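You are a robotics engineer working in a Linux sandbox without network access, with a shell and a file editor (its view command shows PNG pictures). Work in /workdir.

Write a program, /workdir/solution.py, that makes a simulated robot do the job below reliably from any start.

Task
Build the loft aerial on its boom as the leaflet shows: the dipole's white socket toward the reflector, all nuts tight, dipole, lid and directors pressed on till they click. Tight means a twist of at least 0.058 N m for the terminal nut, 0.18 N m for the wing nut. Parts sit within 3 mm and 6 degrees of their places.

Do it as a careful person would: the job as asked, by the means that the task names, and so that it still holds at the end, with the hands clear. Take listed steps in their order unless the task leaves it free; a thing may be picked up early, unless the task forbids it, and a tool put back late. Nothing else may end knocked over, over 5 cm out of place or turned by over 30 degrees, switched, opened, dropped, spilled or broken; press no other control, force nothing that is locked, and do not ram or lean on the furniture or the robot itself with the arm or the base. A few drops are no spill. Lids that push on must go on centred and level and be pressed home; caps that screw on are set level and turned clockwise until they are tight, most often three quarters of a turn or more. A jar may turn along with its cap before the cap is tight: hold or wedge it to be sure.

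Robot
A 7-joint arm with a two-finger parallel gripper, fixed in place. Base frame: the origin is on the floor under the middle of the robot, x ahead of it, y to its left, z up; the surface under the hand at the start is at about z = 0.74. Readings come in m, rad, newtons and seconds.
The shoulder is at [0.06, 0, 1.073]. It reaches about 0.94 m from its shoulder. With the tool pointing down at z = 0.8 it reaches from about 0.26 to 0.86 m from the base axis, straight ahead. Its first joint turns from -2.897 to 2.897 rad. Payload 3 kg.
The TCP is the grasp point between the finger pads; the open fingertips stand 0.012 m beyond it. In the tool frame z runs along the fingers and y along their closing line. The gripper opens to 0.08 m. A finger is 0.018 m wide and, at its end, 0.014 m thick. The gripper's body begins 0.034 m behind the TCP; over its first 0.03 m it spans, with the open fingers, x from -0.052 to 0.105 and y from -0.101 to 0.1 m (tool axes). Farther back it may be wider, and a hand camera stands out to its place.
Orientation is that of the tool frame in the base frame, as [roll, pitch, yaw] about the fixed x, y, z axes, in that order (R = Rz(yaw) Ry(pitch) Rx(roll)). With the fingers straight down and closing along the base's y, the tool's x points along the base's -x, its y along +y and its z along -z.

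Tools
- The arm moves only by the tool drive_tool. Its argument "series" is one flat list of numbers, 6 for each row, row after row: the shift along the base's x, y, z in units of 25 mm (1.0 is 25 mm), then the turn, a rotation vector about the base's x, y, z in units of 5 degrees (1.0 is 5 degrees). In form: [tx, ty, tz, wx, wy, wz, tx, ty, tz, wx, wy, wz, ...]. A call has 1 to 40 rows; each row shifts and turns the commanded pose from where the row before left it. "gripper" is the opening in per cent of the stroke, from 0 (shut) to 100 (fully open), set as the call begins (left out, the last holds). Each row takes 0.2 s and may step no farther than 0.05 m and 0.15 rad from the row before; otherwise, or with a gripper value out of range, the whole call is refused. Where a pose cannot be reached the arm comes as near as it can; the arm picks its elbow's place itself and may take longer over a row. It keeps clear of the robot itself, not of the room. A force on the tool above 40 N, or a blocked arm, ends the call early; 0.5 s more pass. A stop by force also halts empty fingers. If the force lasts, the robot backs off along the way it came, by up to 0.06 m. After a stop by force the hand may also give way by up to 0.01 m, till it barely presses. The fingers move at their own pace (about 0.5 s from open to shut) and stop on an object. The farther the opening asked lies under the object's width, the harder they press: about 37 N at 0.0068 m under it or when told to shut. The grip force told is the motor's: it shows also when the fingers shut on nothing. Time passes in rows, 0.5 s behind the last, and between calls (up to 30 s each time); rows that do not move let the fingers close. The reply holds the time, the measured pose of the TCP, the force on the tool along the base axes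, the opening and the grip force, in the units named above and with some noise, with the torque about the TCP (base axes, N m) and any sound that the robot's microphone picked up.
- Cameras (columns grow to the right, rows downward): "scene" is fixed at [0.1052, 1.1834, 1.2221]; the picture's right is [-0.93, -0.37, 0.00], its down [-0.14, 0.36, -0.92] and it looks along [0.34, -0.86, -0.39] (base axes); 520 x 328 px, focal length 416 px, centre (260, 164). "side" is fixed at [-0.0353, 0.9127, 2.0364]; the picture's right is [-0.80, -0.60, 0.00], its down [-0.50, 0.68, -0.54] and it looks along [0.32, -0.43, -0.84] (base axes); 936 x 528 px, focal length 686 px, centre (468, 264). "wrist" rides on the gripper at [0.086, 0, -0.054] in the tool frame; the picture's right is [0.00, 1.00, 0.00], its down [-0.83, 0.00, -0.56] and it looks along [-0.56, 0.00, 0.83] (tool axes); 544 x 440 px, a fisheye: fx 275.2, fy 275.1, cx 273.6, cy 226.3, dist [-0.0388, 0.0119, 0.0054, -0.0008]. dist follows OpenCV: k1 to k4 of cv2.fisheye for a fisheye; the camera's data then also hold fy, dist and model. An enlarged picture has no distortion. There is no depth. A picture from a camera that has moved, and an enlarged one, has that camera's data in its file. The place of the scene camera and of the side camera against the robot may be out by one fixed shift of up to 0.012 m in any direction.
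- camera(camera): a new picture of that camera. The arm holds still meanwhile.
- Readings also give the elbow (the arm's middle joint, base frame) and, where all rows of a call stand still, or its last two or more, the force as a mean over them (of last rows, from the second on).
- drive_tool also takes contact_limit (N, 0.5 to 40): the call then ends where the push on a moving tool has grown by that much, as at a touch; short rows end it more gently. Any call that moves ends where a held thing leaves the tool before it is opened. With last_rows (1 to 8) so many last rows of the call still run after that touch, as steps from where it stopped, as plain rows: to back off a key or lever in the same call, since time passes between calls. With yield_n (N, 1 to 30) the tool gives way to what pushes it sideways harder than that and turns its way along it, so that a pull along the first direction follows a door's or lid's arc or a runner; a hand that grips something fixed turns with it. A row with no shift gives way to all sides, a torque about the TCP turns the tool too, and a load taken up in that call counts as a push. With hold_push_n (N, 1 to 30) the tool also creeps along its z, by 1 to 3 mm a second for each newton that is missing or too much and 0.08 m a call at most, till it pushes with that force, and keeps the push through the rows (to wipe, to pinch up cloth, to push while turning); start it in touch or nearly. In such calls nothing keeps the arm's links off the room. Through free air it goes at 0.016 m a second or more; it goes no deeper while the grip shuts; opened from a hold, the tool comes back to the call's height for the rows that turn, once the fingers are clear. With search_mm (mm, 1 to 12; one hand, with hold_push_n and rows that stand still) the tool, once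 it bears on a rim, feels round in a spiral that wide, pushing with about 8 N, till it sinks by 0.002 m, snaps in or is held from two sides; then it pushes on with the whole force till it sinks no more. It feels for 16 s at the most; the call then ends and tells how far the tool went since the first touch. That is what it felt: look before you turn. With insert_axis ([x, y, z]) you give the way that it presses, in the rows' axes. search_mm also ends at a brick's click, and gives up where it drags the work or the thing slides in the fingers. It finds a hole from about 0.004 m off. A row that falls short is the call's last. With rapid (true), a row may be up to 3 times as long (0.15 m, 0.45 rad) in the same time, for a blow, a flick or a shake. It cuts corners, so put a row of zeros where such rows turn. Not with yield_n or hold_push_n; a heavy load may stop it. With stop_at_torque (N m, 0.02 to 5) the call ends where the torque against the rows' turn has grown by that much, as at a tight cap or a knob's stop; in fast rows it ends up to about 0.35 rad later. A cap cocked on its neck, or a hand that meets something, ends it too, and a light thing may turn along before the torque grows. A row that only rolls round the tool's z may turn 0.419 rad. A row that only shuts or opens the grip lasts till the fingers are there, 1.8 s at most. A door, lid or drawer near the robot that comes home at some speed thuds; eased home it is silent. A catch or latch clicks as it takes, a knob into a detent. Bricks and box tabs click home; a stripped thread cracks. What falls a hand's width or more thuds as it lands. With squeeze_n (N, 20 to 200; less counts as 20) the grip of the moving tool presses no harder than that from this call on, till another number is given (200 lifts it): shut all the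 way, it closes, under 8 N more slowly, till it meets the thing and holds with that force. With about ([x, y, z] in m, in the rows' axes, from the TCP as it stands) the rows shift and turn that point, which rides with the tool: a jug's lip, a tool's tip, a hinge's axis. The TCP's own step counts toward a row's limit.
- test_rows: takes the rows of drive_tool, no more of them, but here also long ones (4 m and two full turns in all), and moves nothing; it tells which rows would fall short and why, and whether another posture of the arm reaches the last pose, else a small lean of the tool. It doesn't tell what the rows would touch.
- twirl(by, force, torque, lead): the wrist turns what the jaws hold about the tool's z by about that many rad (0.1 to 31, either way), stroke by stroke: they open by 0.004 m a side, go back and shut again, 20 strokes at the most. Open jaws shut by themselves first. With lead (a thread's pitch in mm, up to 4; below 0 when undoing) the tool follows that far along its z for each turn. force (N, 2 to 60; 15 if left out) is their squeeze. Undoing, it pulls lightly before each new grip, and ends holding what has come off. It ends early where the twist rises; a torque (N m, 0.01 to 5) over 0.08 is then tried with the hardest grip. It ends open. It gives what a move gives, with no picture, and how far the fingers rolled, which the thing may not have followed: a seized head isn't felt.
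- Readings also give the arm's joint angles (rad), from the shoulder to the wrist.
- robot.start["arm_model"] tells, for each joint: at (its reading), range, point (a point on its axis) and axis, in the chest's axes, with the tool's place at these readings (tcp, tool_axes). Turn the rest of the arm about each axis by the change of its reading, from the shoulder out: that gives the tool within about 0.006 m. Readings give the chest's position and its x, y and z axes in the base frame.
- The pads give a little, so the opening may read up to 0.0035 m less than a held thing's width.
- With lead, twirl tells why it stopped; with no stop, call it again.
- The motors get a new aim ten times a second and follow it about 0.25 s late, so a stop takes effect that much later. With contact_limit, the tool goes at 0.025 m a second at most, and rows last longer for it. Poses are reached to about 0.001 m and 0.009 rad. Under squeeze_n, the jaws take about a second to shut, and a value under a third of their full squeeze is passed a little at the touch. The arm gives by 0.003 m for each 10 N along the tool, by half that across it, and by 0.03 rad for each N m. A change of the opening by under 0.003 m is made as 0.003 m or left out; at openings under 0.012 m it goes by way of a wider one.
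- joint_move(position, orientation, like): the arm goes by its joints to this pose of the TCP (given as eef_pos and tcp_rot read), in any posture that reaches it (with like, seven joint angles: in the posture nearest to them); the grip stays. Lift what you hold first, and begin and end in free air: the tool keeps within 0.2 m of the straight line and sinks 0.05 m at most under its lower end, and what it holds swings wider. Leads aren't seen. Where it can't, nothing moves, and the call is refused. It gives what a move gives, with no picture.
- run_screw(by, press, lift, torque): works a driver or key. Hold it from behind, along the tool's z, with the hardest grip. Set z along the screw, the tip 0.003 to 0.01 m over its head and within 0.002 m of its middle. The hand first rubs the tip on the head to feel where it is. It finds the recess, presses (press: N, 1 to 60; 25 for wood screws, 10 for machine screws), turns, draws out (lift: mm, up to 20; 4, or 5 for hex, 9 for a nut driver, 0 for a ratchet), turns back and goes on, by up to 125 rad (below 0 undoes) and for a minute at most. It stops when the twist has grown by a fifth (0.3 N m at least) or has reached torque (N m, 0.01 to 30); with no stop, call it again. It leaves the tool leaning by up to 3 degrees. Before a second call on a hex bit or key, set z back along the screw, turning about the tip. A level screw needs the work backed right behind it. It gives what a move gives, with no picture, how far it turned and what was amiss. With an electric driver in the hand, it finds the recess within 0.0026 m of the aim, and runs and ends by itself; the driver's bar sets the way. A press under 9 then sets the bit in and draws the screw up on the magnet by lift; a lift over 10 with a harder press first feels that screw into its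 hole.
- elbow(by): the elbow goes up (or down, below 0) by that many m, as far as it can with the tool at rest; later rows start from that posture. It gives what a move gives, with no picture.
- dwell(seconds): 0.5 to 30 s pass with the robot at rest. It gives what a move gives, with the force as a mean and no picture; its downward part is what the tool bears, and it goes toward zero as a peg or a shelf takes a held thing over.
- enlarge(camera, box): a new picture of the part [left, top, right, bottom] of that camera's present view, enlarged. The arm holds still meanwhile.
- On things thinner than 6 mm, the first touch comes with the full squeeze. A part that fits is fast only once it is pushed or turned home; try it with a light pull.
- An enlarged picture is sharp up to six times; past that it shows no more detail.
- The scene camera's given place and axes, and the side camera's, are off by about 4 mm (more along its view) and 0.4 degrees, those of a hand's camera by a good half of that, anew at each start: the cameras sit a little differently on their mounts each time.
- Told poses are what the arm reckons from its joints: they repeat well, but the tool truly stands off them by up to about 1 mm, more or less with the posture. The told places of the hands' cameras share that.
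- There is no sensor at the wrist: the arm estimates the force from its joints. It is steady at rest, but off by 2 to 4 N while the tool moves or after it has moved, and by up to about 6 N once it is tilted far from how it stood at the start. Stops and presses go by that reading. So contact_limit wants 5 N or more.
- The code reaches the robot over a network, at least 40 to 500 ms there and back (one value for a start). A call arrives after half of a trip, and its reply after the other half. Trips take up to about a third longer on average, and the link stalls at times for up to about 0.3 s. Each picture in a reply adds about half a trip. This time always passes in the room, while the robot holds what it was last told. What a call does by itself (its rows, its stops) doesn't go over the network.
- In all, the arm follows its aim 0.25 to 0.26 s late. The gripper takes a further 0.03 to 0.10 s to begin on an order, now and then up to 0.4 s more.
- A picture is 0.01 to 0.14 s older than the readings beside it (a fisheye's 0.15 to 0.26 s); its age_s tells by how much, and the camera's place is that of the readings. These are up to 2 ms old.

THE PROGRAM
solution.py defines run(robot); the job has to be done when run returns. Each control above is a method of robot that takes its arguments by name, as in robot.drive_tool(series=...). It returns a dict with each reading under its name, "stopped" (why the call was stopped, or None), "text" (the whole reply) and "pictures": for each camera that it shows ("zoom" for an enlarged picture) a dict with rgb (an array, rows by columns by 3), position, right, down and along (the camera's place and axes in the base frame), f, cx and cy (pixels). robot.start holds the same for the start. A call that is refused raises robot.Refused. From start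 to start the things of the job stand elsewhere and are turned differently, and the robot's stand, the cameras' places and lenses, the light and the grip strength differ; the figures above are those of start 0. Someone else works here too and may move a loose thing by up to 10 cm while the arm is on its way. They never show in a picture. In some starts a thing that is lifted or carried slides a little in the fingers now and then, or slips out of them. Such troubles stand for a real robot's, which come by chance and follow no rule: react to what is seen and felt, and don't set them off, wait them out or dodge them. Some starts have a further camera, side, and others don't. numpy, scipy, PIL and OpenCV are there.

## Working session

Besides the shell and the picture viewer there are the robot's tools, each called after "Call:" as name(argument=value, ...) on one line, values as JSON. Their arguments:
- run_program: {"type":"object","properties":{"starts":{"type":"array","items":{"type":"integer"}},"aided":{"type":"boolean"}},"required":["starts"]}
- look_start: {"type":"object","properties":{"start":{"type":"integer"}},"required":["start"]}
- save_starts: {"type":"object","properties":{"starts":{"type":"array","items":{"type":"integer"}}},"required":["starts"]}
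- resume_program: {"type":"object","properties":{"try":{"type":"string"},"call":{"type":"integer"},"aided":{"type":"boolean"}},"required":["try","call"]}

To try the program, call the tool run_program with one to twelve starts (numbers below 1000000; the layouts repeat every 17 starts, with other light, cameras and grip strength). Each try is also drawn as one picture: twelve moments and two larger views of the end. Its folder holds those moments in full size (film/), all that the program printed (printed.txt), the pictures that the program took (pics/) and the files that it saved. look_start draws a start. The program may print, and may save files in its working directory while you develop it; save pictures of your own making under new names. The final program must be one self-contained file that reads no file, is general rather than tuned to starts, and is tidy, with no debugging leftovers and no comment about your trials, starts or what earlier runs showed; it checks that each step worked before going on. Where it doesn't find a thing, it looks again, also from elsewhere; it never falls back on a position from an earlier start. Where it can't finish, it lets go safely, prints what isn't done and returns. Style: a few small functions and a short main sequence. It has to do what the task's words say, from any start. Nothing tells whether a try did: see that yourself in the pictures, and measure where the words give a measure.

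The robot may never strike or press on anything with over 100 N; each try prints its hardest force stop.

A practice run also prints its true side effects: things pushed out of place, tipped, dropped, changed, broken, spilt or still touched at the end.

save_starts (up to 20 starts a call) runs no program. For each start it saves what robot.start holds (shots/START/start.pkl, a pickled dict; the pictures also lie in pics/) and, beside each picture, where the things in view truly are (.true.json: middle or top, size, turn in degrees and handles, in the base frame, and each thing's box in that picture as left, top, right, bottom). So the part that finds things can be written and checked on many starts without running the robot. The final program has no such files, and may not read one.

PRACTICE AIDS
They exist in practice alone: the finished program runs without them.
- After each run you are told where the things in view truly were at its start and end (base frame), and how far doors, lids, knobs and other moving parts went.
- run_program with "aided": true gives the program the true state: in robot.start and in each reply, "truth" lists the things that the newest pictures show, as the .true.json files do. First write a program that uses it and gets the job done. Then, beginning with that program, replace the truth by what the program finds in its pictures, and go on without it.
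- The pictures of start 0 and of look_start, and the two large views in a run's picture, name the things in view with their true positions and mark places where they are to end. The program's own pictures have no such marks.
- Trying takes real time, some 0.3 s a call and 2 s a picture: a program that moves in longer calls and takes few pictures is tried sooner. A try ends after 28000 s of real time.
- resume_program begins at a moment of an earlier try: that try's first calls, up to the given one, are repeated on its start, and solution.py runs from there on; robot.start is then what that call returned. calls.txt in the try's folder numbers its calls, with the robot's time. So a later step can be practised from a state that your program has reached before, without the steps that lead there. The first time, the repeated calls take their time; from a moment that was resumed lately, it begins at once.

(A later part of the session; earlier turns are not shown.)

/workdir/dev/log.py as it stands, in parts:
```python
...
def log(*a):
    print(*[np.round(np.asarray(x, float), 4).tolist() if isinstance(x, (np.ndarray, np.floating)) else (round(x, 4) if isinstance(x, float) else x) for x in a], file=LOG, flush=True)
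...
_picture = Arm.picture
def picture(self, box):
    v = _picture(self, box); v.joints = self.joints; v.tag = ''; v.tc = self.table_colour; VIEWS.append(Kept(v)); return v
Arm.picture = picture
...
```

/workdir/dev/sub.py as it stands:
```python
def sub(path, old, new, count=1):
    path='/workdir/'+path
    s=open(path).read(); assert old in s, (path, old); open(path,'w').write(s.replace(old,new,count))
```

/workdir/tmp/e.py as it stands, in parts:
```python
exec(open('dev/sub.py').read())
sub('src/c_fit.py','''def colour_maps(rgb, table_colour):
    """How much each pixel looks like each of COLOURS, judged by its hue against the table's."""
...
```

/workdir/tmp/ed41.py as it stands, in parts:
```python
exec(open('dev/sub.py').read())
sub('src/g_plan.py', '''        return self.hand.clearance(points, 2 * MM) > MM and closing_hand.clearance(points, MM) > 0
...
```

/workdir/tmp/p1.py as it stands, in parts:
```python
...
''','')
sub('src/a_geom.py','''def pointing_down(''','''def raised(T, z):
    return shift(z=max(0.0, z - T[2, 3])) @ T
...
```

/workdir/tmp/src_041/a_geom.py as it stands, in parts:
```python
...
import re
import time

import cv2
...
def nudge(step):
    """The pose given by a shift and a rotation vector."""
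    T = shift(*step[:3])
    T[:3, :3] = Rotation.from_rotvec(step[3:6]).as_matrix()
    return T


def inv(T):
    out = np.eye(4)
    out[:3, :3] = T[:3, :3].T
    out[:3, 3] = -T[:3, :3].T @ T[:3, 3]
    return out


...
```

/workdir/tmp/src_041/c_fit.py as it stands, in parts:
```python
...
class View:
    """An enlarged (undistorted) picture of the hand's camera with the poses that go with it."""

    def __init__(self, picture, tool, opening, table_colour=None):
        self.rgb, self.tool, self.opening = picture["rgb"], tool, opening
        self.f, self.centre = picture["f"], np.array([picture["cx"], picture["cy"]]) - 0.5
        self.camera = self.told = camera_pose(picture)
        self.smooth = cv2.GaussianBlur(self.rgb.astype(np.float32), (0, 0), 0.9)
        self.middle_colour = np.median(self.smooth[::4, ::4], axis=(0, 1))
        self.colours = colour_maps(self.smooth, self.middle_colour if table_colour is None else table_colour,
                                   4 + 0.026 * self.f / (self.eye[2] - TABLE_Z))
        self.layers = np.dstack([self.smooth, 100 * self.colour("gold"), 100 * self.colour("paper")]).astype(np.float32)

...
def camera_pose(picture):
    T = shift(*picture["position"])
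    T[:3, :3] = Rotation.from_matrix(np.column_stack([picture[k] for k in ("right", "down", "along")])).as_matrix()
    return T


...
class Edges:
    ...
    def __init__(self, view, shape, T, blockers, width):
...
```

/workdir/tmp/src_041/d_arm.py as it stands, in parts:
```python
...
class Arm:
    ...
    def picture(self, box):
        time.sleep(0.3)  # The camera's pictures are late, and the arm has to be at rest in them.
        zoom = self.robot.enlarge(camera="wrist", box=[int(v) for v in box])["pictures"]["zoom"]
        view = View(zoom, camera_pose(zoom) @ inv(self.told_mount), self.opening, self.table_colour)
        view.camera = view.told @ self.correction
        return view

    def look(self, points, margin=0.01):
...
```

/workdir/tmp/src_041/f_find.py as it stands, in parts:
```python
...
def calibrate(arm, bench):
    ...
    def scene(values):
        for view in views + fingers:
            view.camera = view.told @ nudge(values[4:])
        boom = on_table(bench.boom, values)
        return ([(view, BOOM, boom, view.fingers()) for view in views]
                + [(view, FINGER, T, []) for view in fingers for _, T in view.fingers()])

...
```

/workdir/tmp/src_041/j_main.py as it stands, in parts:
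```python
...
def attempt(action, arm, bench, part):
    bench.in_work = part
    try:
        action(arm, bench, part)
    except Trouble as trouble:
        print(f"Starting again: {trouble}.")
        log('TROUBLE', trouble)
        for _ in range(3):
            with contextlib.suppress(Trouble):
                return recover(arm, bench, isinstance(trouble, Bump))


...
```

```bash
cd /workdir && cat src/f_find.py | sed -n 1,50p; grep -n "View(" src/*.py; ls runs | tail -8; grep -v '^   >' runs/*043*/printed.txt 2>/dev/null | tail -30; ls runs/*04[2-9]* 2>/dev/null | head -40
```

```text
# ---------------------------------------------------------------- finding things

def spot_boom(view, height):
    """The best place in a wide view for a bright bar of the boom's length: (score, pose)."""
    grey = np.log(view.smooth.min(2) + 10)
    cells = np.arange(-0.6, 0.6, 0.003)
    along = np.r_[[-0.5] * 10, [1.0] * 171, [-0.5] * 10].astype(np.float32) / 171
    best = (0.0, None)
    for yaw in np.arange(0, 180, 1.0):
        frame = shift(*view.camera[:2, 3], height) @ turn(Z, yaw)
        level = view.top_view(grey, frame, cells)
        sides = np.maximum(np.roll(level, 6, 0), np.roll(level, -6, 0))
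        ridge = np.clip((level - sides) / 0.5, 0, 1) * (np.minimum(np.roll(level, 8, 0), np.roll(level, -8, 0)) > 0)
        score = cv2.sepFilter2D(ridge, -1, along, np.ones(3, np.float32) / 3, borderType=cv2.BORDER_CONSTANT)
        row, column = np.unravel_index(score.argmax(), score.shape)
        if score[row, column] > best[0]:
            best = score[row, column], frame @ shift(cells[column], cells[row])
    return best


def find_boom(arm):
    """Looks over the table from high up, first where the fixed camera is aimed. The stud's end of
    the boom is the one on the robot's left."""
    scene = camera_pose(arm.robot.start["pictures"]["scene"])
    aimed_at = scene[:3, 3] + scene[:3, 2] * (TABLE_Z - scene[2, 3]) / scene[2, 2]
    for offset in (15, 40, -5, 65, 25, 5):
        bearing = heading(aimed_at) + offset
        goal = pointing_down(apply(turn(Z, bearing), (0.6, 0, 1.22)), bearing, -15)
        arm.swing(goal, arm.kinematics.postures(goal[None])[0][0])
        view = arm.picture((70, 30, 474, 300))
        score, middle = spot_boom(view, TABLE_Z + BOOM_HEIGHT)
        if score > 0.85:
            boom = middle @ turn(Z, 180 * (np.cross(middle[:3, 3], middle[:3, 0])[2] > 0)) @ shift(-0.198)
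            values, _ = fit(lambda at: [(view, BOOM, on_table(boom, at), view.fingers())],
                            (0.01, 0.01, 1e-5, 0.02), (8, 4, 2, 1))
            return on_table(boom, values)
    raise Trouble("the boom was not found")


def on_table(T, values):
    """The pose shifted along the base's axes and turned about the upright through it."""
    return shift(*(T[:3, 3] + values[:3])) @ turn(Z, np.degrees(values[3])) @ shift(*-T[:3, 3]) @ T


def calibrate(arm, bench):
    """Finds the boom's pose and the camera's true place on the hand, from pictures of the fingers
    and of the boom with the hand rolled three ways. Tells whether the pictures bear them out."""
    views = []
src/d_arm.py:178:        view = View(zoom, camera_pose(zoom) @ inv(self.told_mount), self.opening, self.table_colour)
041_start293
041_start294
041_start295
041_start296
041_start297
042_start297
043_start273
043_start282
runs/043_start273/printed.txt:0.29 again seat [-0.31 -0.28 -1.38] 0.82 fingers [ 0.81 -0.04 -0.57] 0.88 tool err [ 2.07 -1.14  0.16] [ 0.0012  0.0025 -0.001 ] cam-vs-read [ 1.32 -1.32 -0.38]
runs/043_start273/printed.txt:0.29 +y seat [-0.36  0.03 -1.31] 0.81 fingers [ 0.83 -0.04 -0.61] 0.84 tool err [ 1.58 -0.06  0.45] [ 0.0011  0.0025 -0.0012] cam-vs-read [ 1.1  -0.94 -0.09]
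runs/043_start273/printed.txt:0.29 -y seat [-0.33  0.18 -1.25] 0.81 fingers [ 0.82 -0.04 -0.61] 0.85 tool err [ 1.37 -0.41  0.37] [ 0.0012  0.0027 -0.0012] cam-vs-read [ 1.18 -0.73 -0.17]
runs/043_start273/printed.txt:0.29 +y seat [-0.16  0.02 -1.36] 0.79 fingers [ 0.85 -0.02 -0.6 ] 0.83 tool err [ 1.72 -0.48  0.55] [ 0.0011  0.0025 -0.0013] cam-vs-read [ 1.32 -0.86 -0.39]
runs/043_start273/printed.txt:0.29 +x seat [-0.33  0.22 -1.26] 0.81 fingers [ 0.84 -0.02 -0.6 ] 0.82 tool err [ 1.74 -0.2   0.48] [ 0.0011  0.0028 -0.0012] cam-vs-read [ 1.26 -0.8  -0.56]
runs/043_start273/printed.txt:0.29 -x seat [-0.32  0.06 -1.29] 0.8 fingers [ 0.82 -0.03 -0.58] 0.86 tool err [ 1.29 -0.48 -0.06] [ 0.0011  0.0023 -0.0013] cam-vs-read [ 1.17 -1.   -0.5 ]
runs/043_start273/printed.txt:0.29 up seat [-0.37  0.17 -1.44] 0.83 fingers [ 0.82 -0.04 -0.59] 0.82 tool err [ 1.31 -0.6  -0.02] [ 0.0009  0.0027 -0.0014] cam-vs-read [ 1.19 -0.7  -0.06]
runs/043_start273/printed.txt:0.29 +Y seat [-0.26  0.2  -1.54] 0.82 fingers [ 0.82 -0.03 -0.57] 0.85 tool err [ 1.3  -0.46 -0.24] [ 0.0007  0.0026 -0.0012] cam-vs-read [ 1.18 -0.85 -0.68]
runs/043_start273/printed.txt:0.29 -Y seat [-0.26 -0.08 -1.35] 0.79 fingers [ 0.82 -0.02 -0.6 ] 0.85 tool err [ 1.67 -1.28 -0.  ] [ 0.0014  0.003  -0.0012] cam-vs-read [ 1.06 -0.6  -0.44]
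runs/043_start282/printed.txt:boom [0.1112 0.6248 0.8203] -45.02959684067656 corr [-0.15 -1.04 -3.4 ] [ 0.001  -0.008  -0.0029]
runs/043_start282/printed.txt:0 first seat [-0.37  1.42 -0.32] 0.86 fingers [ 0.64  0.05 -0.46] 0.84 tool err [1.85 1.09 0.75] [ 0.0011  0.0081 -0.0017] cam-vs-read [2.03 0.84 0.5 ]
runs/043_start282/printed.txt:0 again seat [-0.32  1.36 -0.27] 0.86 fingers [ 0.65  0.06 -0.47] 0.84 tool err [1.92 1.01 0.75] [ 0.0012  0.0081 -0.0016] cam-vs-read [2.1  0.76 0.5 ]
runs/043_start282/printed.txt:0 +y seat [-0.4   1.43 -0.24] 0.88 fingers [ 0.64  0.06 -0.48] 0.85 tool err [1.7  0.64 0.64] [ 0.0011  0.008  -0.0015] cam-vs-read [1.88 0.68 1.49]
runs/043_start282/printed.txt:0 -y seat [-0.31  1.38 -0.25] 0.87 fingers [ 0.63  0.04 -0.48] 0.84 tool err [1.77 0.58 0.54] [ 0.0012  0.008  -0.0016] cam-vs-read [1.95 0.9  0.89]
runs/043_start282/printed.txt:0 +y seat [-0.47  1.45 -0.07] 0.87 fingers [ 0.64  0.04 -0.46] 0.83 tool err [2.2  0.45 1.04] [ 0.0008  0.008  -0.0015] cam-vs-read [1.67 0.91 1.29]
runs/043_start282/printed.txt:0 +x seat [-0.46  1.57 -0.1 ] 0.85 fingers [ 0.68  0.05 -0.49] 0.82 tool err [1.7  0.53 0.64] [ 0.0009  0.008  -0.0016] cam-vs-read [1.46 0.99 0.89]
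runs/043_start282/printed.txt:0 -x seat [-0.42  1.49 -0.17] 0.87 fingers [ 0.68  0.05 -0.49] 0.81 tool err [1.98 0.37 0.54] [ 0.0009  0.0079 -0.0015] cam-vs-read [1.87 0.98 0.78]
runs/043_start282/printed.txt:0 up seat [-0.6   1.31 -0.38] 0.86 fingers [ 0.66  0.04 -0.51] 0.84 tool err [1.9  0.43 0.02] [ 0.001   0.0078 -0.0014] cam-vs-read [1.8  1.03 0.87]
runs/043_start282/printed.txt:0 +Y seat [-0.66  1.38 -0.32] 0.91 fingers [ 0.71  0.05 -0.55] 0.83 tool err [2.09 0.34 0.54] [-0.0001 -0.0002 -0.0005] cam-vs-read [1.99 1.23 0.47]
runs/043_start282/printed.txt:0 -Y seat [-0.17  1.36 -0.55] 0.94 fingers [ 0.7   0.04 -0.52] 0.81 tool err [2.21 0.14 0.41] [ 0.0002 -0.0006  0.    ] cam-vs-read [1.41 0.74 0.54]
runs/043_start282/printed.txt:0.29 first seat [-0.08  0.63 -0.69] 0.88 fingers [ 0.5  -0.01 -0.42] 0.82 tool err [0.96 1.27 0.46] [-0.0033  0.0071  0.0004] cam-vs-read [0.77 1.96 0.6 ]
runs/043_start282/printed.txt:0.29 again seat [-0.15  0.74 -0.68] 0.89 fingers [ 0.5  -0.01 -0.43] 0.81 tool err [0.96 1.28 0.37] [-0.0033  0.0072  0.0004] cam-vs-read [0.77 1.97 0.51]
runs/043_start282/printed.txt:0.29 +y seat [ 0.16  0.5  -0.45] 0.85 fingers [ 0.49  0.   -0.41] 0.82 tool err [1.39 1.99 0.58] [-0.0033  0.0073  0.0003] cam-vs-read [0.92 1.83 1.12]
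runs/043_start282/printed.txt:0.29 -y seat [ 0.04  0.59 -0.38] 0.88 fingers [ 0.45  0.01 -0.41] 0.82 tool err [0.98 1.72 0.39] [-0.0034  0.0075  0.0002] cam-vs-read [1.   1.92 0.73]
runs/043_start282/printed.txt:0.29 +y seat [ 0.13  0.31 -0.48] 0.86 fingers [ 0.49  0.   -0.41] 0.83 tool err [1.11 1.85 0.38] [-0.0033  0.0073  0.0003] cam-vs-read [0.85 1.76 1.02]
runs/043_start282/printed.txt:0.29 +x seat [ 0.18  0.5  -0.67] 0.85 fingers [ 0.46  0.01 -0.4 ] 0.81 tool err [1.05 1.82 1.09] [-0.0037  0.0075  0.0001] cam-vs-read [1.   1.94 0.94]
runs/043_start282/printed.txt:0.29 -x seat [ 0.07  0.49 -0.61] 0.87 fingers [ 0.47 -0.01 -0.41] 0.81 tool err [1.25 1.86 0.27] [-0.0034  0.0073  0.0003] cam-vs-read [0.85 1.91 0.51]
runs/043_start282/printed.txt:0.29 up seat [ 0.1   0.54 -0.68] 0.85 fingers [ 0.52  0.02 -0.42] 0.8 tool err [1.26 1.88 0.99] [-0.0036  0.0074  0.0002] cam-vs-read [0.72 2.07 0.83]
runs/043_start282/printed.txt:0.29 +Y seat [ 0.17  0.59 -0.54] 0.86 fingers [ 0.5  -0.01 -0.43] 0.82 tool err [1.18 1.37 0.58] [-0.004   0.0073  0.0006] cam-vs-read [0.92 1.99 0.92]
runs/043_start282/printed.txt:0.29 -Y seat [ 0.14  0.86 -0.44] 0.87 fingers [ 0.49 -0.01 -0.41] 0.81 tool err [1.12 1.48 0.59] [-0.0039  0.0074  0.0001] cam-vs-read [1.28 2.1  0.73]
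runs/042_start297:
calls.txt
film
film.png
pics
printed.txt
solution.py

runs/043_start273:
calls.txt
film
film.png
log.txt
pics
printed.txt
solution.py

runs/043_start282:
calls.txt
film
film.png
log.txt
pics
printed.txt
solution.py
```

```bash
cd /workdir && cat > tmp/ed1.py <<'EOF'
exec(open('dev/sub.py').read())
sub('src/d_arm.py', '''        zoom = self.robot.enlarge(camera="wrist", box=[int(v) for v in box])["pictures"]["zoom"]
        view = View(zoom, camera_pose(zoom) @ inv(self.told_mount), self.opening, self.table_colour)
        view.camera = view.told @ self.correction
        return view
''', '''        reply = self.robot.enlarge(camera="wrist", box=[int(v) for v in box])
        zoom = reply["pictures"]["zoom"]
        tool = camera_pose(zoom) @ inv(self.told_mount)
        tool[:3, 3] = reply["eef_pos"]
        return View(zoom, tool, tool @ self.mount, self.opening, self.table_colour)
''')
sub('src/c_fit.py', '''    def __init__(self, picture, tool, opening, table_colour=None):
        self.rgb, self.tool, self.opening = picture["rgb"], tool, opening
        self.f, self.centre = picture["f"], np.array([picture["cx"], picture["cy"]]) - 0.5
        self.camera = self.told = camera_pose(picture)
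''', '''    def __init__(self, picture, tool, camera, opening, table_colour):
        self.rgb, self.tool, self.camera, self.opening = picture["rgb"], tool, camera, opening
        self.f, self.centre = picture["f"], np.array([picture["cx"], picture["cy"]]) - 0.5
''')
sub('src/f_find.py', "view.camera = view.told @ nudge(values[4:])", "view.camera = view.tool @ arm.told_mount @ nudge(values[4:])")
sub('dev/log.py', "v = _picture(self, box); v.joints", "v = _picture(self, box); v.told = v.tool @ self.told_mount; v.joints")
EOF
python3 tmp/ed1.py && grep -n "View(" dev/*.py | head -20; bash dev/build.sh dev/log.py dev/p_lash.py
```

```text
dev/tools.py:12:        v=View(s['pic'],toolpose(s['pos'],s['rot']),s.get('w',0.08)); v.tag=s['tag']; v.truth=s.get('truth'); V.append(v)
dev/tools.py:16:    v=View(dict(rgb=cv2.imdecode(s['rgb'],1),f=s['f'],cx=s['centre'][0]+.5,cy=s['centre'][1]+.5,position=T[:3,3],right=T[:3,0],down=T[:3,1],along=T[:3,2]),s['tool'],s['opening'],s.get('tc'))
2102 solution.py
```

Call:
run_program(starts=[273,282], aided=true)

```text
start 273: the program crashed; ended at 3 s after 2 calls; force stops 0; side effects: none; picture: runs/044_start273/film.png
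truly, at the start (base frame, m): matching board middle [0.354, 0.51, 0.747], turned -43.0 degrees; reflector screen middle [0.107, 0.833, 0.785], turned 136.0 degrees; long director middle [0.54, 0.386, 0.75], turned 156.0 degrees; long director middle [0.695, 0.307, 0.754], turned 51.0 degrees; medium director middle [0.559, 0.245, 0.75], turned -46.0 degrees; medium director middle [0.702, 0.45, 0.75], turned -142.0 degrees; short director middle [0.468, 0.114, 0.754], turned 60.0 degrees; short director middle [0.63, 0.173, 0.75], turned 62.0 degrees; short director middle [0.296, 0.388, 0.75], turned -90.0 degrees; folded dipole middle [0.166, 0.715, 0.758], turned 126.0 degrees; terminal nut middle [0.378, 0.212, 0.747], turned -96.0 degrees; terminal nut middle [0.289, 0.267, 0.747], turned 10.0 degrees; junction lid middle [0.29, 0.61, 0.755], turned -176.0 degrees; wing nut middle [0.101, 0.451, 0.747], turned 52.0 degrees
truly, at the end (base frame, m): matching board middle [0.354, 0.51, 0.747], turned -43.0 degrees; reflector screen middle [0.107, 0.833, 0.785], turned 136.0 degrees; long director middle [0.54, 0.386, 0.75], turned 156.0 degrees; long director middle [0.695, 0.307, 0.754], turned 51.0 degrees; medium director middle [0.559, 0.245, 0.75], turned -46.0 degrees; medium director middle [0.702, 0.45, 0.75], turned -142.0 degrees; short director middle [0.468, 0.114, 0.754], turned 60.0 degrees; short director middle [0.63, 0.173, 0.75], turned 62.0 degrees; short director middle [0.296, 0.388, 0.75], turned -90.0 degrees; folded dipole middle [0.166, 0.715, 0.758], turned 126.0 degrees; terminal nut middle [0.378, 0.212, 0.747], turned -96.0 degrees; terminal nut middle [0.289, 0.267, 0.747], turned 10.0 degrees; junction lid middle [0.29, 0.61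, 0.755], turned -176.0 degrees; wing nut middle [0.101, 0.451, 0.747], turned 52.0 degrees
Traceback (most recent call last):
  File "solution.py", line 2088, in run
    arm = Arm(robot); bench = Bench(find_boom(arm)); calibrate(arm, bench)
                                    ~~~~~~~~~^^^^^
  File "solution.py", line 925, in find_boom
    view = arm.picture((70, 30, 474, 300))
  File "solution.py", line 2036, in picture
    v = _picture(self, box); v.told = v.tool @ self.told_mount; v.joints = self.joints; v.tag = ''; v.tc = self.table_colour; VIEWS.append(Kept(v)); return v
  File "solution.py", line 699, in picture
    tool[:3, 3] = reply["eef_pos"]
                  ~~~~~^^^^^^^^^^^
KeyError: 'eef_pos'

start 282: the program crashed; ended at 3 s after 2 calls; force stops 0; side effects: none; picture: runs/044_start282/film.png
truly, at the start (base frame, m): matching board middle [0.398, 0.57, 0.747], turned -17.0 degrees; reflector screen middle [-0.06, 0.82, 0.785], turned 115.0 degrees; long director middle [0.505, 0.169, 0.754], turned 25.0 degrees; long director middle [0.753, 0.383, 0.75], turned 149.0 degrees; medium director middle [0.452, 0.026, 0.75], turned -123.0 degrees; medium director middle [0.499, 0.282, 0.754], turned 46.0 degrees; short director middle [0.45, 0.464, 0.75], turned -40.0 degrees; short director middle [0.592, 0.265, 0.754], turned 43.0 degrees; short director middle [0.278, 0.253, 0.75], turned 102.0 degrees; folded dipole middle [0.052, 0.691, 0.758], turned 122.0 degrees; terminal nut middle [0.332, 0.145, 0.747], turned 129.0 degrees; terminal nut middle [0.291, 0.39, 0.747], turned 115.0 degrees; junction lid middle [0.266, 0.604, 0.755], turned 129.0 degrees; wing nut middle [0.248, 0.438, 0.747], turned 111.0 degrees
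truly, at the end (base frame, m): matching board middle [0.398, 0.57, 0.747], turned -17.0 degrees; reflector screen middle [-0.06, 0.82, 0.785], turned 115.0 degrees; long director middle [0.505, 0.169, 0.754], turned 25.0 degrees; long director middle [0.753, 0.383, 0.75], turned 149.0 degrees; medium director middle [0.452, 0.026, 0.75], turned -123.0 degrees; medium director middle [0.499, 0.282, 0.754], turned 46.0 degrees; short director middle [0.45, 0.464, 0.75], turned -40.0 degrees; short director middle [0.592, 0.265, 0.754], turned 43.0 degrees; short director middle [0.278, 0.253, 0.75], turned 102.0 degrees; folded dipole middle [0.052, 0.691, 0.758], turned 122.0 degrees; terminal nut middle [0.332, 0.145, 0.747], turned 129.0 degrees; terminal nut middle [0.291, 0.39, 0.747], turned 115.0 degrees; junction lid middle [0.266, 0.604, 0.755], turned 129.0 degrees; wing nut middle [0.248, 0.438, 0.747], turned 111.0 degrees
Traceback (most recent call last):
  File "solution.py", line 2088, in run
    arm = Arm(robot); bench = Bench(find_boom(arm)); calibrate(arm, bench)
                                    ~~~~~~~~~^^^^^
  File "solution.py", line 925, in find_boom
    view = arm.picture((70, 30, 474, 300))
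  File "solution.py", line 2036, in picture
    v = _picture(self, box); v.told = v.tool @ self.told_mount; v.joints = self.joints; v.tag = ''; v.tc = self.table_colour; VIEWS.append(Kept(v)); return v
  File "solution.py", line 699, in picture
    tool[:3, 3] = reply["eef_pos"]
                  ~~~~~^^^^^^^^^^^
KeyError: 'eef_pos'
```

```bash
cd /workdir && cat > tmp/ed2.py <<'EOF'
exec(open('dev/sub.py').read())
sub('src/d_arm.py', '''        time.sleep(0.3)  # The camera's pictures are late, and the arm has to be at rest in them.
        reply = self.robot.enlarge(camera="wrist", box=[int(v) for v in box])
        zoom = reply["pictures"]["zoom"]
        tool = camera_pose(zoom) @ inv(self.told_mount)
        tool[:3, 3] = reply["eef_pos"]
''', '''        at_rest = self.robot.dwell(seconds=0.5)  # The camera's pictures are late, and the arm has to be still in them.
        zoom = self.robot.enlarge(camera="wrist", box=[int(v) for v in box])["pictures"]["zoom"]
        tool = camera_pose(zoom) @ inv(self.told_mount)
        tool[:3, 3] = at_rest["eef_pos"]
''')
sub('src/a_geom.py', "import time\n", "")
EOF
python3 tmp/ed2.py && grep -n "time\." src/*.py; sed -n 10,18p dev/tools.py; bash dev/build.sh dev/log.py dev/p_lash.py
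```

```text
    V=[]
    for s in S:
        v=View(s['pic'],toolpose(s['pos'],s['rot']),s.get('w',0.08)); v.tag=s['tag']; v.truth=s.get('truth'); V.append(v)
    return V
def mkview(s):
    T=s['told']
    v=View(dict(rgb=cv2.imdecode(s['rgb'],1),f=s['f'],cx=s['centre'][0]+.5,cy=s['centre'][1]+.5,position=T[:3,3],right=T[:3,0],down=T[:3,1],along=T[:3,2]),s['tool'],s['opening'],s.get('tc'))
    v.camera=s['camera']; v.tag=s['tag']; return v
class Lazy:
2100 solution.py
```

Call:
run_program(starts=[273,282], aided=true)

```text
start 273: the program ran to its end; ended at 107 s after 105 calls; force stops 0; side effects: none; picture: runs/045_start273/film.png
truly, at the start (base frame, m): matching board middle [0.354, 0.51, 0.747], turned -43.0 degrees; reflector screen middle [0.107, 0.833, 0.785], turned 136.0 degrees; long director middle [0.54, 0.386, 0.75], turned 156.0 degrees; long director middle [0.695, 0.307, 0.754], turned 51.0 degrees; medium director middle [0.559, 0.245, 0.75], turned -46.0 degrees; medium director middle [0.702, 0.45, 0.75], turned -142.0 degrees; short director middle [0.468, 0.114, 0.754], turned 60.0 degrees; short director middle [0.63, 0.173, 0.75], turned 62.0 degrees; short director middle [0.296, 0.388, 0.75], turned -90.0 degrees; folded dipole middle [0.166, 0.715, 0.758], turned 126.0 degrees; terminal nut middle [0.378, 0.212, 0.747], turned -96.0 degrees; terminal nut middle [0.289, 0.267, 0.747], turned 10.0 degrees; junction lid middle [0.29, 0.61, 0.755], turned -176.0 degrees; wing nut middle [0.101, 0.451, 0.747], turned 52.0 degrees
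truly, at the end (base frame, m): matching board middle [0.354, 0.51, 0.747], turned -43.0 degrees; reflector screen middle [0.107, 0.833, 0.785], turned 136.0 degrees; long director middle [0.54, 0.386, 0.75], turned 156.0 degrees; long director middle [0.695, 0.307, 0.754], turned 51.0 degrees; medium director middle [0.559, 0.245, 0.75], turned -46.0 degrees; medium director middle [0.702, 0.45, 0.75], turned -142.0 degrees; short director middle [0.468, 0.114, 0.754], turned 60.0 degrees; short director middle [0.63, 0.173, 0.75], turned 62.0 degrees; short director middle [0.296, 0.388, 0.75], turned -90.0 degrees; folded dipole middle [0.166, 0.715, 0.758], turned 126.0 degrees; terminal nut middle [0.378, 0.212, 0.747], turned -96.0 degrees; terminal nut middle [0.289, 0.267, 0.747], turned 10.0 degrees; junction lid middle [0.29, 0.61, 0.755], turned -176.0 degrees; wing nut middle [0.101, 0.451, 0.747], turned 52.0 degrees; aerial leaflet middle [0.524, 0.722, 0.873], turned -45.0 degrees
-read [ 0.07 -0.21 -0.  ]
0 +y seat [-1.01  0.23 -0.7 ] 0.96 fingers [ 0.95 -0.01 -0.64] 0.81 tool err [ 0.13 -0.5   0.22] [-0.0017 -0.0016  0.0016] cam-vs-read [-0.07 -0.07  0.1 ]
0 +x seat [-0.72  0.34 -0.73] 0.96 fingers [ 0.92 -0.04 -0.62] 0.82 tool err [ 0.42 -0.08 -0.08] [-0.0017 -0.0016  0.0017] cam-vs-read [ 0.07 -0.35 -0.2 ]
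0 -x seat [-0.82  0.06 -0.35] 0.95 fingers [ 0.87 -0.04 -0.58] 0.81 tool err [ 0.49 -0.57  0.52] [-0.0017 -0.0016  0.0016] cam-vs-read [ 0.  -0.   0.1]
0 up seat [-0.38  0.32 -0.87] 0.96 fingers [ 0.91 -0.02 -0.6 ] 0.83 tool err [ 0.63 -0.15  0.32] [-0.0016 -0.0016  0.0017] cam-vs-read [0.   0.14 0.  ]
0 +Y seat [-0.45  0.35 -0.81] 0.96 fingers [ 0.87 -0.04 -0.6 ] 0.83 tool err [0.7  0.06 0.42] [-0.0016 -0.0016  0.0016] cam-vs-read [0.14 0.14 0.  ]
0 -Y seat [-0.78  0.22 -0.9 ] 0.96 fingers [ 1.   -0.02 -0.74] 0.79 tool err [ 0.63 -0.29 -0.08] [-0.0015 -0.0015  0.0016] cam-vs-read [ 0.57 -0.14 -0.  ]
0.29 first seat [-0.53  0.2  -1.42] 0.83 fingers [ 0.82 -0.02 -0.63] 0.84 tool err [ 0.27 -0.3   0.02] [ 0.0046  0.0023 -0.0001] cam-vs-read [0. 0. 0.]
0.29 again seat [-0.51  0.2  -1.45] 0.83 fingers [ 0.82 -0.02 -0.63] 0.84 tool err [ 0.27 -0.3   0.02] [ 0.0046  0.0023 -0.0001] cam-vs-read [0. 0. 0.]
0.29 +y seat [-0.47  0.24 -1.41] 0.85 fingers [ 0.81 -0.05 -0.64] 0.84 tool err [ 0.62  0.33 -0.08] [0.0048 0.0026 0.0001] cam-vs-read [ 0.07  0.07 -0.1 ]
0.29 -y seat [-0.59  0.03 -1.42] 0.84 fingers [ 0.84 -0.04 -0.64] 0.84 tool err [-0.09 -0.23 -0.28] [ 0.0045  0.0026 -0.    ] cam-vs-read [-0.   0.   0.1]
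0.29 +y seat [-0.29 -0.14 -1.6 ] 0.83 fingers [ 0.81 -0.05 -0.64] 0.84 tool err [ 0.62  0.19 -0.38] [ 0.0047  0.0024 -0.0003] cam-vs-read [ 0.07  0.07 -0.1 ]
0.29 +x seat [-0.61 -0.03 -1.5 ] 0.83 fingers [ 0.82 -0.05 -0.61] 0.84 tool err [-0.02 -0.02  0.12] [ 0.0047  0.0023 -0.0003] cam-vs-read [-0.   0.   0.2]
0.29 -x seat [-0.38  0.17 -1.49] 0.85 fingers [ 0.83 -0.04 -0.63] 0.84 tool err [ 0.2   0.76 -0.08] [ 0.0047  0.0024 -0.0003] cam-vs-read [ 0.07 -0.07 -0.2 ]
0.29 up seat [-0.36 -0.01 -1.46] 0.85 fingers [ 0.8  -0.06 -0.62] 0.85 tool err [0.13 0.54 0.02] [ 0.0047  0.0024 -0.0003] cam-vs-read [-0.07  0.07 -0.2 ]
0.29 +Y seat [-0.47  0.16 -1.57] 0.81 fingers [ 0.83 -0.05 -0.63] 0.84 tool err [ 0.2   0.33 -0.28] [ 0.0047  0.0024 -0.0003] cam-vs-read [ 0.14 -0.14 -0.4 ]
0.29 -Y seat [-0.44 -0.19 -1.67] 0.83 fingers [ 0.85 -0.04 -0.64] 0.83 tool err [-0.02 -0.02 -0.08] [ 0.0047  0.0023 -0.0003] cam-vs-read [-0.07  0.07  0.1 ]

start 282: the program ran to its end; ended at 113 s after 104 calls; force stops 0; side effects: none; picture: runs/045_start282/film.png
truly, at the start (base frame, m): matching board middle [0.398, 0.57, 0.747], turned -17.0 degrees; reflector screen middle [-0.06, 0.82, 0.785], turned 115.0 degrees; long director middle [0.505, 0.169, 0.754], turned 25.0 degrees; long director middle [0.753, 0.383, 0.75], turned 149.0 degrees; medium director middle [0.452, 0.026, 0.75], turned -123.0 degrees; medium director middle [0.499, 0.282, 0.754], turned 46.0 degrees; short director middle [0.45, 0.464, 0.75], turned -40.0 degrees; short director middle [0.592, 0.265, 0.754], turned 43.0 degrees; short director middle [0.278, 0.253, 0.75], turned 102.0 degrees; folded dipole middle [0.052, 0.691, 0.758], turned 122.0 degrees; terminal nut middle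 [0.332, 0.145, 0.747], turned 129.0 degrees; terminal nut middle [0.291, 0.39, 0.747], turned 115.0 degrees; junction lid middle [0.266, 0.604, 0.755], turned 129.0 degrees; wing nut middle [0.248, 0.438, 0.747], turned 111.0 degrees
truly, at the end (base frame, m): matching board middle [0.398, 0.57, 0.747], turned -17.0 degrees; reflector screen middle [-0.06, 0.82, 0.785], turned 115.0 degrees; long director middle [0.505, 0.169, 0.754], turned 25.0 degrees; long director middle [0.753, 0.383, 0.75], turned 149.0 degrees; medium director middle [0.452, 0.026, 0.75], turned -123.0 degrees; medium director middle [0.499, 0.282, 0.754], turned 46.0 degrees; short director middle [0.45, 0.464, 0.75], turned -40.0 degrees; short director middle [0.592, 0.265, 0.754], turned 43.0 degrees; short director middle [0.278, 0.253, 0.75], turned 102.0 degrees; folded dipole middle [0.052, 0.691, 0.758], turned 122.0 degrees; terminal nut middle [0.332, 0.145, 0.747], turned 129.0 degrees; terminal nut middle [0.291, 0.39, 0.747], turned 115.0 degrees; junction lid middle [0.266, 0.604, 0.755], turned 129.0 degrees; wing nut middle [0.248, 0.438, 0.747], turned 111.0 degrees; aerial leaflet middle [0.51, 0.684, 0.873], turned -43.0 degrees
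003 0.0066 0.0018] cam-vs-read [ 0.14 -0.14  0.3 ]
0 +y seat [-0.56  0.44 -1.04] 0.94 fingers [ 0.64  0.03 -0.46] 0.84 tool err [0.05 0.22 0.43] [0.0002 0.0066 0.0018] cam-vs-read [0.   0.28 0.1 ]
0 +x seat [-0.71  0.48 -1.01] 0.93 fingers [ 0.65  0.03 -0.44] 0.84 tool err [ 0.05 -0.07  0.23] [0.0002 0.0066 0.0019] cam-vs-read [ 0.28 -0.    0.2 ]
0 -x seat [-0.43  0.57 -1.01] 0.93 fingers [ 0.66  0.01 -0.46] 0.84 tool err [0.26 0.43 0.23] [0.0002 0.0066 0.0017] cam-vs-read [-0.07  0.07 -0.  ]
0 up seat [-0.59  0.72 -0.85] 0.93 fingers [ 0.68  0.01 -0.47] 0.84 tool err [0.04 0.64 0.03] [0.0002 0.0065 0.0019] cam-vs-read [0.21 0.21 0.1 ]
0 +Y seat [-0.56  0.58 -0.88] 0.93 fingers [ 0.62  0.02 -0.44] 0.84 tool err [0.4  0.   0.83] [0.0017 0.0044 0.0006] cam-vs-read [0.49 0.21 0.4 ]
0 -Y seat [-0.44  0.4  -0.98] 0.93 fingers [ 0.67  0.01 -0.47] 0.85 tool err [ 0.82 -0.28  0.43] [0.0016 0.0045 0.0009] cam-vs-read [-0.42 -0.14  0.  ]
0.29 first seat [-0.59  0.39 -1.36] 0.82 fingers [ 0.54 -0.02 -0.43] 0.84 tool err [0.09 0.45 0.23] [ 0.0011  0.004  -0.0018] cam-vs-read [ 0.  -0.  -0.1]
0.29 again seat [-0.58  0.37 -1.37] 0.83 fingers [ 0.55 -0.02 -0.44] 0.83 tool err [0.09 0.45 0.23] [ 0.0011  0.004  -0.0017] cam-vs-read [ 0.  -0.  -0.1]
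0.29 +y seat [-0.4   0.1  -1.37] 0.86 fingers [ 0.49 -0.01 -0.41] 0.82 tool err [0.02 0.1  0.33] [ 0.0011  0.004  -0.0017] cam-vs-read [-0.    0.14 -0.  ]
0.29 -y seat [-0.47  0.2  -1.27] 0.86 fingers [ 0.49 -0.01 -0.39] 0.83 tool err [-0.26 -0.18  0.43] [ 0.0009  0.0039 -0.0022] cam-vs-read [-0.07 -0.21  0.  ]
0.29 +y seat [-0.49  0.11 -1.28] 0.83 fingers [ 0.53 -0.03 -0.42] 0.8 tool err [-0.26  0.38  0.13] [ 0.0009  0.004  -0.002 ] cam-vs-read [-0.07  0.21 -0.  ]
0.29 +x seat [-0.39  0.29 -1.28] 0.83 fingers [ 0.52 -0.03 -0.42] 0.8 tool err [0.59 0.24 0.73] [ 0.0011  0.004  -0.0017] cam-vs-read [0.  0.  0.3]
0.29 -x seat [-0.54  0.23 -1.39] 0.83 fingers [ 0.53 -0.02 -0.42] 0.81 tool err [-0.05  0.6   0.43] [ 0.0012  0.0044 -0.0017] cam-vs-read [-0.14 -0.14  0.  ]
0.29 up seat [-0.54  0.18 -1.4 ] 0.84 fingers [ 0.53 -0.03 -0.43] 0.8 tool err [-0.05  0.31 -0.07] [ 0.0012  0.0044 -0.0017] cam-vs-read [-0.07  0.07 -0.2 ]
0.29 +Y seat [-0.49  0.15 -1.29] 0.85 fingers [ 0.55 -0.03 -0.44] 0.81 tool err [-0.47  0.03  0.53] [ 0.0012  0.0039 -0.0017] cam-vs-read [-0.21  0.78  0.3 ]
0.29 -Y seat [-0.73  0.04 -1.35] 0.85 fingers [ 0.53 -0.02 -0.44] 0.8 tool err [-0.61  0.17  0.63] [ 0.0012  0.0039 -0.0015] cam-vs-read [ 0.   -0.42  0.  ]
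```

```bash
cd /workdir && for d in runs/03[2-9]_* runs/04[01]_*; do s=$(grep -hE "^(Stopped|The aerial is built|EXCEPTION)" $d/printed.txt | cut -c1-70); n=$(grep -c "Starting again" $d/printed.txt); [ -n "$s" ] && [ "$s" != "The aerial is built." ] && echo "$(basename $d) n=$n $s :: $(grep 'Starting again' $d/printed.txt | sed 's/Starting again: //' | sort | uniq -c | sort -rn | head -3 | tr -s ' ' | tr '\n' ';' | cut -c1-200)"; done; echo; for b in 032 033 034 035 036 037 038 039 040 041; do echo "$b: $(ls -d runs/${b}_* | wc -l) runs, built $(grep -l 'aerial is built' runs/${b}_*/printed.txt | wc -l)"; done; cat dev/t_plan.py; cat dev/state.py
```

```text
033_start215 n=21 Stopped: the wing nut could not be mounted. Not mounted: wing nut, dip ::  13 the hand was stopped on its way.; 6 the hand cannot get at the wing nut.; 1 the reflector does not go over its stud.;
033_start218 n=6 Stopped: the terminal nut could not be mounted. Not mounted: terminal  ::  5 the terminal nut was not found.; 1 the terminal nut did not come tight.;
034_start223 n=33 Stopped: the wing nut could not be mounted. Not mounted: wing nut, dip ::  24 the camera cannot get a sight of the place.; 8 the hand cannot get at the blue director.; 1 the lid touched down early.;
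034_start224 n=3 Stopped: the reflector could not be mounted. Not mounted: reflector, w ::  2 the reflector was not found.; 1 a move fell short (stopped in row 4: the held thing left the tool).;
034_start226 n=6 Stopped: the yellow director could not be mounted. Not mounted: yellow ::  2 the yellow director was not found.; 1 the matching board touched down early.; 1 the lid has shifted in the fingers.;
034_start228 n=21 Stopped: the dipole could not be mounted. Not mounted: dipole, matchin ::  16 the hand cannot get at the dipole.; 3 the dipole was not found.; 1 the lid is not where it was.;
034_start234 n=18 Stopped: the red director could not be mounted. Not mounted: red direc ::  10 the hand cannot get at the red director.; 4 the blue director is not where it was.; 1 the terminal nut is not where it was.;
035_start235 n=3 EXCEPTION ::  2 the grip on the wing nut missed.; 1 a move fell short (stopped in row 13: the held thing left the tool).;
035_start236 n=1 EXCEPTION ::  1 INJECTED drop of dipole.;
035_start237 n=1 EXCEPTION ::  1 INJECTED drop of matching board.;
035_start238 n=0 EXCEPTION :: 
035_start239 n=1 EXCEPTION ::  1 INJECTED drop of dipole.;
035_start240 n=0 EXCEPTION :: 
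036_start238 n=3 Stopped: the wing nut could not be mounted. Not mounted: wing nut, dip ::  1 INJECTED drop of reflector.; 1 INJECTED drop of lid.; 1 INJECTED drop of dipole.;
037_start246 n=23 Stopped: the yellow director could not be mounted. Not mounted: yellow ::  16 the yellow director was not found.; 2 the yellow director is not where it was.; 2 a move fell short (out of reach).;
037_start248 n=19 Stopped: the wing nut could not be mounted. Not mounted: wing nut, dip ::  16 the hand cannot get at the wing nut.; 2 a move fell short (out of reach).; 1 the grip on the wing nut missed.;
037_start251 n=28 Stopped: the red director could not be mounted. Not mounted: red direc ::  23 the red director is not where it was.; 3 the red director was not found.; 1 the wing nut has shifted in the fingers.;
037_start252 n=34 Stopped: the terminal nut could not be mounted. Not mounted: terminal  ::  32 the hand cannot get at the terminal nut.; 1 the terminal nut is not where it was.; 1 the matching board has left the fingers.;
038_start253 n=33 Stopped: the lid could not be mounted. Not mounted: lid, red director, ::  27 the hand cannot get at the lid.; 1 the lid touched down early.; 1 INJECTED drop of reflector.;
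038_start254 n=33 Stopped: the reflector could not be mounted. Not mounted: reflector, w ::  20 the reflector was not found.; 4 a move fell short (out of reach).; 2 INJECTED drop of blue director.;
038_start255 n=6 Stopped: the dipole could not be mounted. Not mounted: dipole, matchin ::  1 the reflector was not found.; 1 INJECTED drop of yellow director.; 1 INJECTED drop of reflector.;
038_start256 n=45 Stopped: the matching board could not be mounted. Not mounted: matchin ::  19 the hand cannot get at the matching board.; 7 the fingers were stopped short of the matching board.; 5 the hand cannot get at the dipole.;
039_start260 n=2 Stopped: the terminal nut could not be mounted. Not mounted: terminal  ::  1 the terminal nut is not where it was.; 1 the dipole did not click.;
039_start265 n=14 Stopped: the blue director could not be mounted. Not mounted: blue dir ::  3 the hand cannot get at the blue director.; 3 the blue director is not where it was.; 2 the fingers were stopped short of the wing nut.;
041_start286 n=29 Stopped: the wing nut could not be mounted. Not mounted: wing nut, dip ::  20 the hand cannot get at the wing nut.; 8 the hand cannot get at the lid.; 1 the fingers were stopped short of the wing nut.;
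041_start297 n=20 Stopped: the wing nut could not be mounted. Not mounted: wing nut, dip ::  18 the hand cannot get at the wing nut.; 1 the wing nut did not come tight.; 1 the reflector is not where it was.;

032: 1 runs, built 0
033: 8 runs, built 6
034: 12 runs, built 7
035: 6 runs, built 0
036: 6 runs, built 5
037: 12 runs, built 8
038: 4 runs, built 0
039: 12 runs, built 10
040: 12 runs, built 12
041: 12 runs, built 10
exec(open('/workdir/dev/tools.py').read())
LAY=pickle.load(open('/workdir/tmp/layouts.pkl','rb'))
def make(n):
    L=LAY[n]; b=Bench(L['boom']); b.leaflet=L['leaflet']
    for name,T in L['parts']:
        next(p for p in b.parts if p.kind.name==name and p.pose is None).pose=T
    return b,Kinematics(L['start'])
def lean(T): return round(np.degrees(np.arcsin(-T[2,0])))
def prep(kin,b,p,out,tag):
    r=plan_progress(kin,b,p)
    if r[0] is not p: tag='!!other:'+tag
    p,r=r
    if not r: out.append(f'!!{tag}FAIL {p.kind.name} {apply(inv(b.table),p.pose[:3,3])[:2].round(3)} up={upright(p.pose)}'); return False
    g,s,d,T=r
    side=np.linalg.norm(((s.laden[1]-s.laden[0])*[[1],[1],[0],[0]])[:3,3])
    out.append(f"{tag}{p.kind.name[:3]}{b.parts.index(p)}({lean(s.tool)}>{lean(d.tool)}{' rough' if g.hold.rough else ' h%d'%p.kind.holds.index(g.hold)}{' side%d'%(side*1000) if side>0 else ''}{' tight' if g.margin<0.005 else ''}{' tw%d'%g.hold.twist if g.hold.rough else ''})")
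    p.pose=T; return True
def sim(n,rng=None):
    b,kin=make(n); out=[]; t=time.time(); ok=True
    if rng is not None:
        for p in rng.choice(b.parts,4,replace=False):
            for _ in range(50):
                a=rng.uniform(0,2*np.pi); d=rng.uniform(0.03,0.1); T=about_middle(p.kind,p.pose,np.r_[d*np.cos(a),d*np.sin(a),0,0,0,rng.normal(0,0.3)])
                q=apply(inv(b.table)@T,p.shape.corners)
                if b.room(p).around(p.shape,T)>0.008 and q[:,1].min()>-0.21 and q[:,1].max()<0.3 and np.linalg.norm(T[:2,3])<max(0.9,np.linalg.norm(p.pose[:2,3])): p.pose=T; break
    for k,p in enumerate(b.parts):
        if p.kind in (REFLECTOR,DIPOLE,LONG,MEDIUM,SHORT) and k in (0,2,7):
            for o in b.parts[k+1:]:
                if not stays_in_reach(kin,b,o): prep(kin,b,o,out,'early:')
        for _ in range(7):
            m=next(filter(None,(plan_mount(kin,b,b.room(p),p,p.pose,mg) for mg in MARGINS)),None)
            if m: break
            if not prep(kin,b,p,out,''): break
        if not m: ok=False; out.append('!!NOMOUNT '+p.kind.name)
        p.pose=b.seat(p); p.mounted=True
    return ok,out,time.time()-t
if __name__=='__main__':
    for n in eval(sys.argv[1]):
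        ok,out,t=sim(n%17,np.random.default_rng(n) if n>=17 else None)
        print(n,ok,len(out),round(t),' '.join(o for o in out if len(sys.argv)>2 or '!!' in o),flush=True)
def plot(b,extra=(),k=700):
    im=np.full((int(0.75*k),int(1.4*k),3),255,'u1')
    P=lambda p:(np.c_[p[:,0]+0.5,0.5-p[:,1]]*k)
    for (s,T),c in [(t,(60,60,60)) for t in b.things()[:1]]+[(t,(200,200,200)) for t in b.things()[1:2]]+[(t,(30,30,220)) for t in b.things()[2:]]+[(t,(220,30,30)) for t in extra]:
        for so in s.solids: cv2.polylines(im,[cv2.convexHull(P(apply(inv(b.table)@T,so)).astype('i4'))],True,c)
    r=P(apply(inv(b.table),[(0.06,0,0)]))[0].astype(int)
    for R in (0.8,0.9): cv2.circle(im,tuple(r.tolist()),int(R*k),(0,160,0))
    return im
exec(open('/workdir/dev/tools.py').read())
class FakeArm:
    pass
def state(run,k):
    S=pickle.load(open(glob.glob(f'/workdir/runs/{run}*/state_s{k}.pkl')[0],'rb'))
    kin=Kinematics.__new__(Kinematics); kin.__dict__.update(S['kin'])
    b=Bench(S['boom']); b.leaflet=S['leaflet']
    for p,(T,m) in zip(b.parts,S['parts']): p.pose,p.mounted=T,m
    return kin,b,S
def plot(b,extra=(),k=700):
    im=np.full((int(0.75*k),int(1.4*k),3),255,'u1')
    P=lambda p:(np.c_[p[:,0]+0.5,0.5-p[:,1]]*k)
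    for (s,T),c in [(t,(60,60,60)) for t in b.things()[:1]]+[(t,(200,200,200)) for t in b.things()[1:2]]+[(t,(30,30,220)) for t in b.things()[2:]]+[(t,(220,30,30)) for t in extra]:
        for so in s.solids: cv2.polylines(im,[cv2.convexHull(P(apply(inv(b.table)@T,so)).astype('i4'))],True,c)
    r=P(apply(inv(b.table),[(0.06,0,0)]))[0].astype(int)
    for R in (0.8,0.9): cv2.circle(im,tuple(r.tolist()),int(R*k),(0,160,0))
    return im
```

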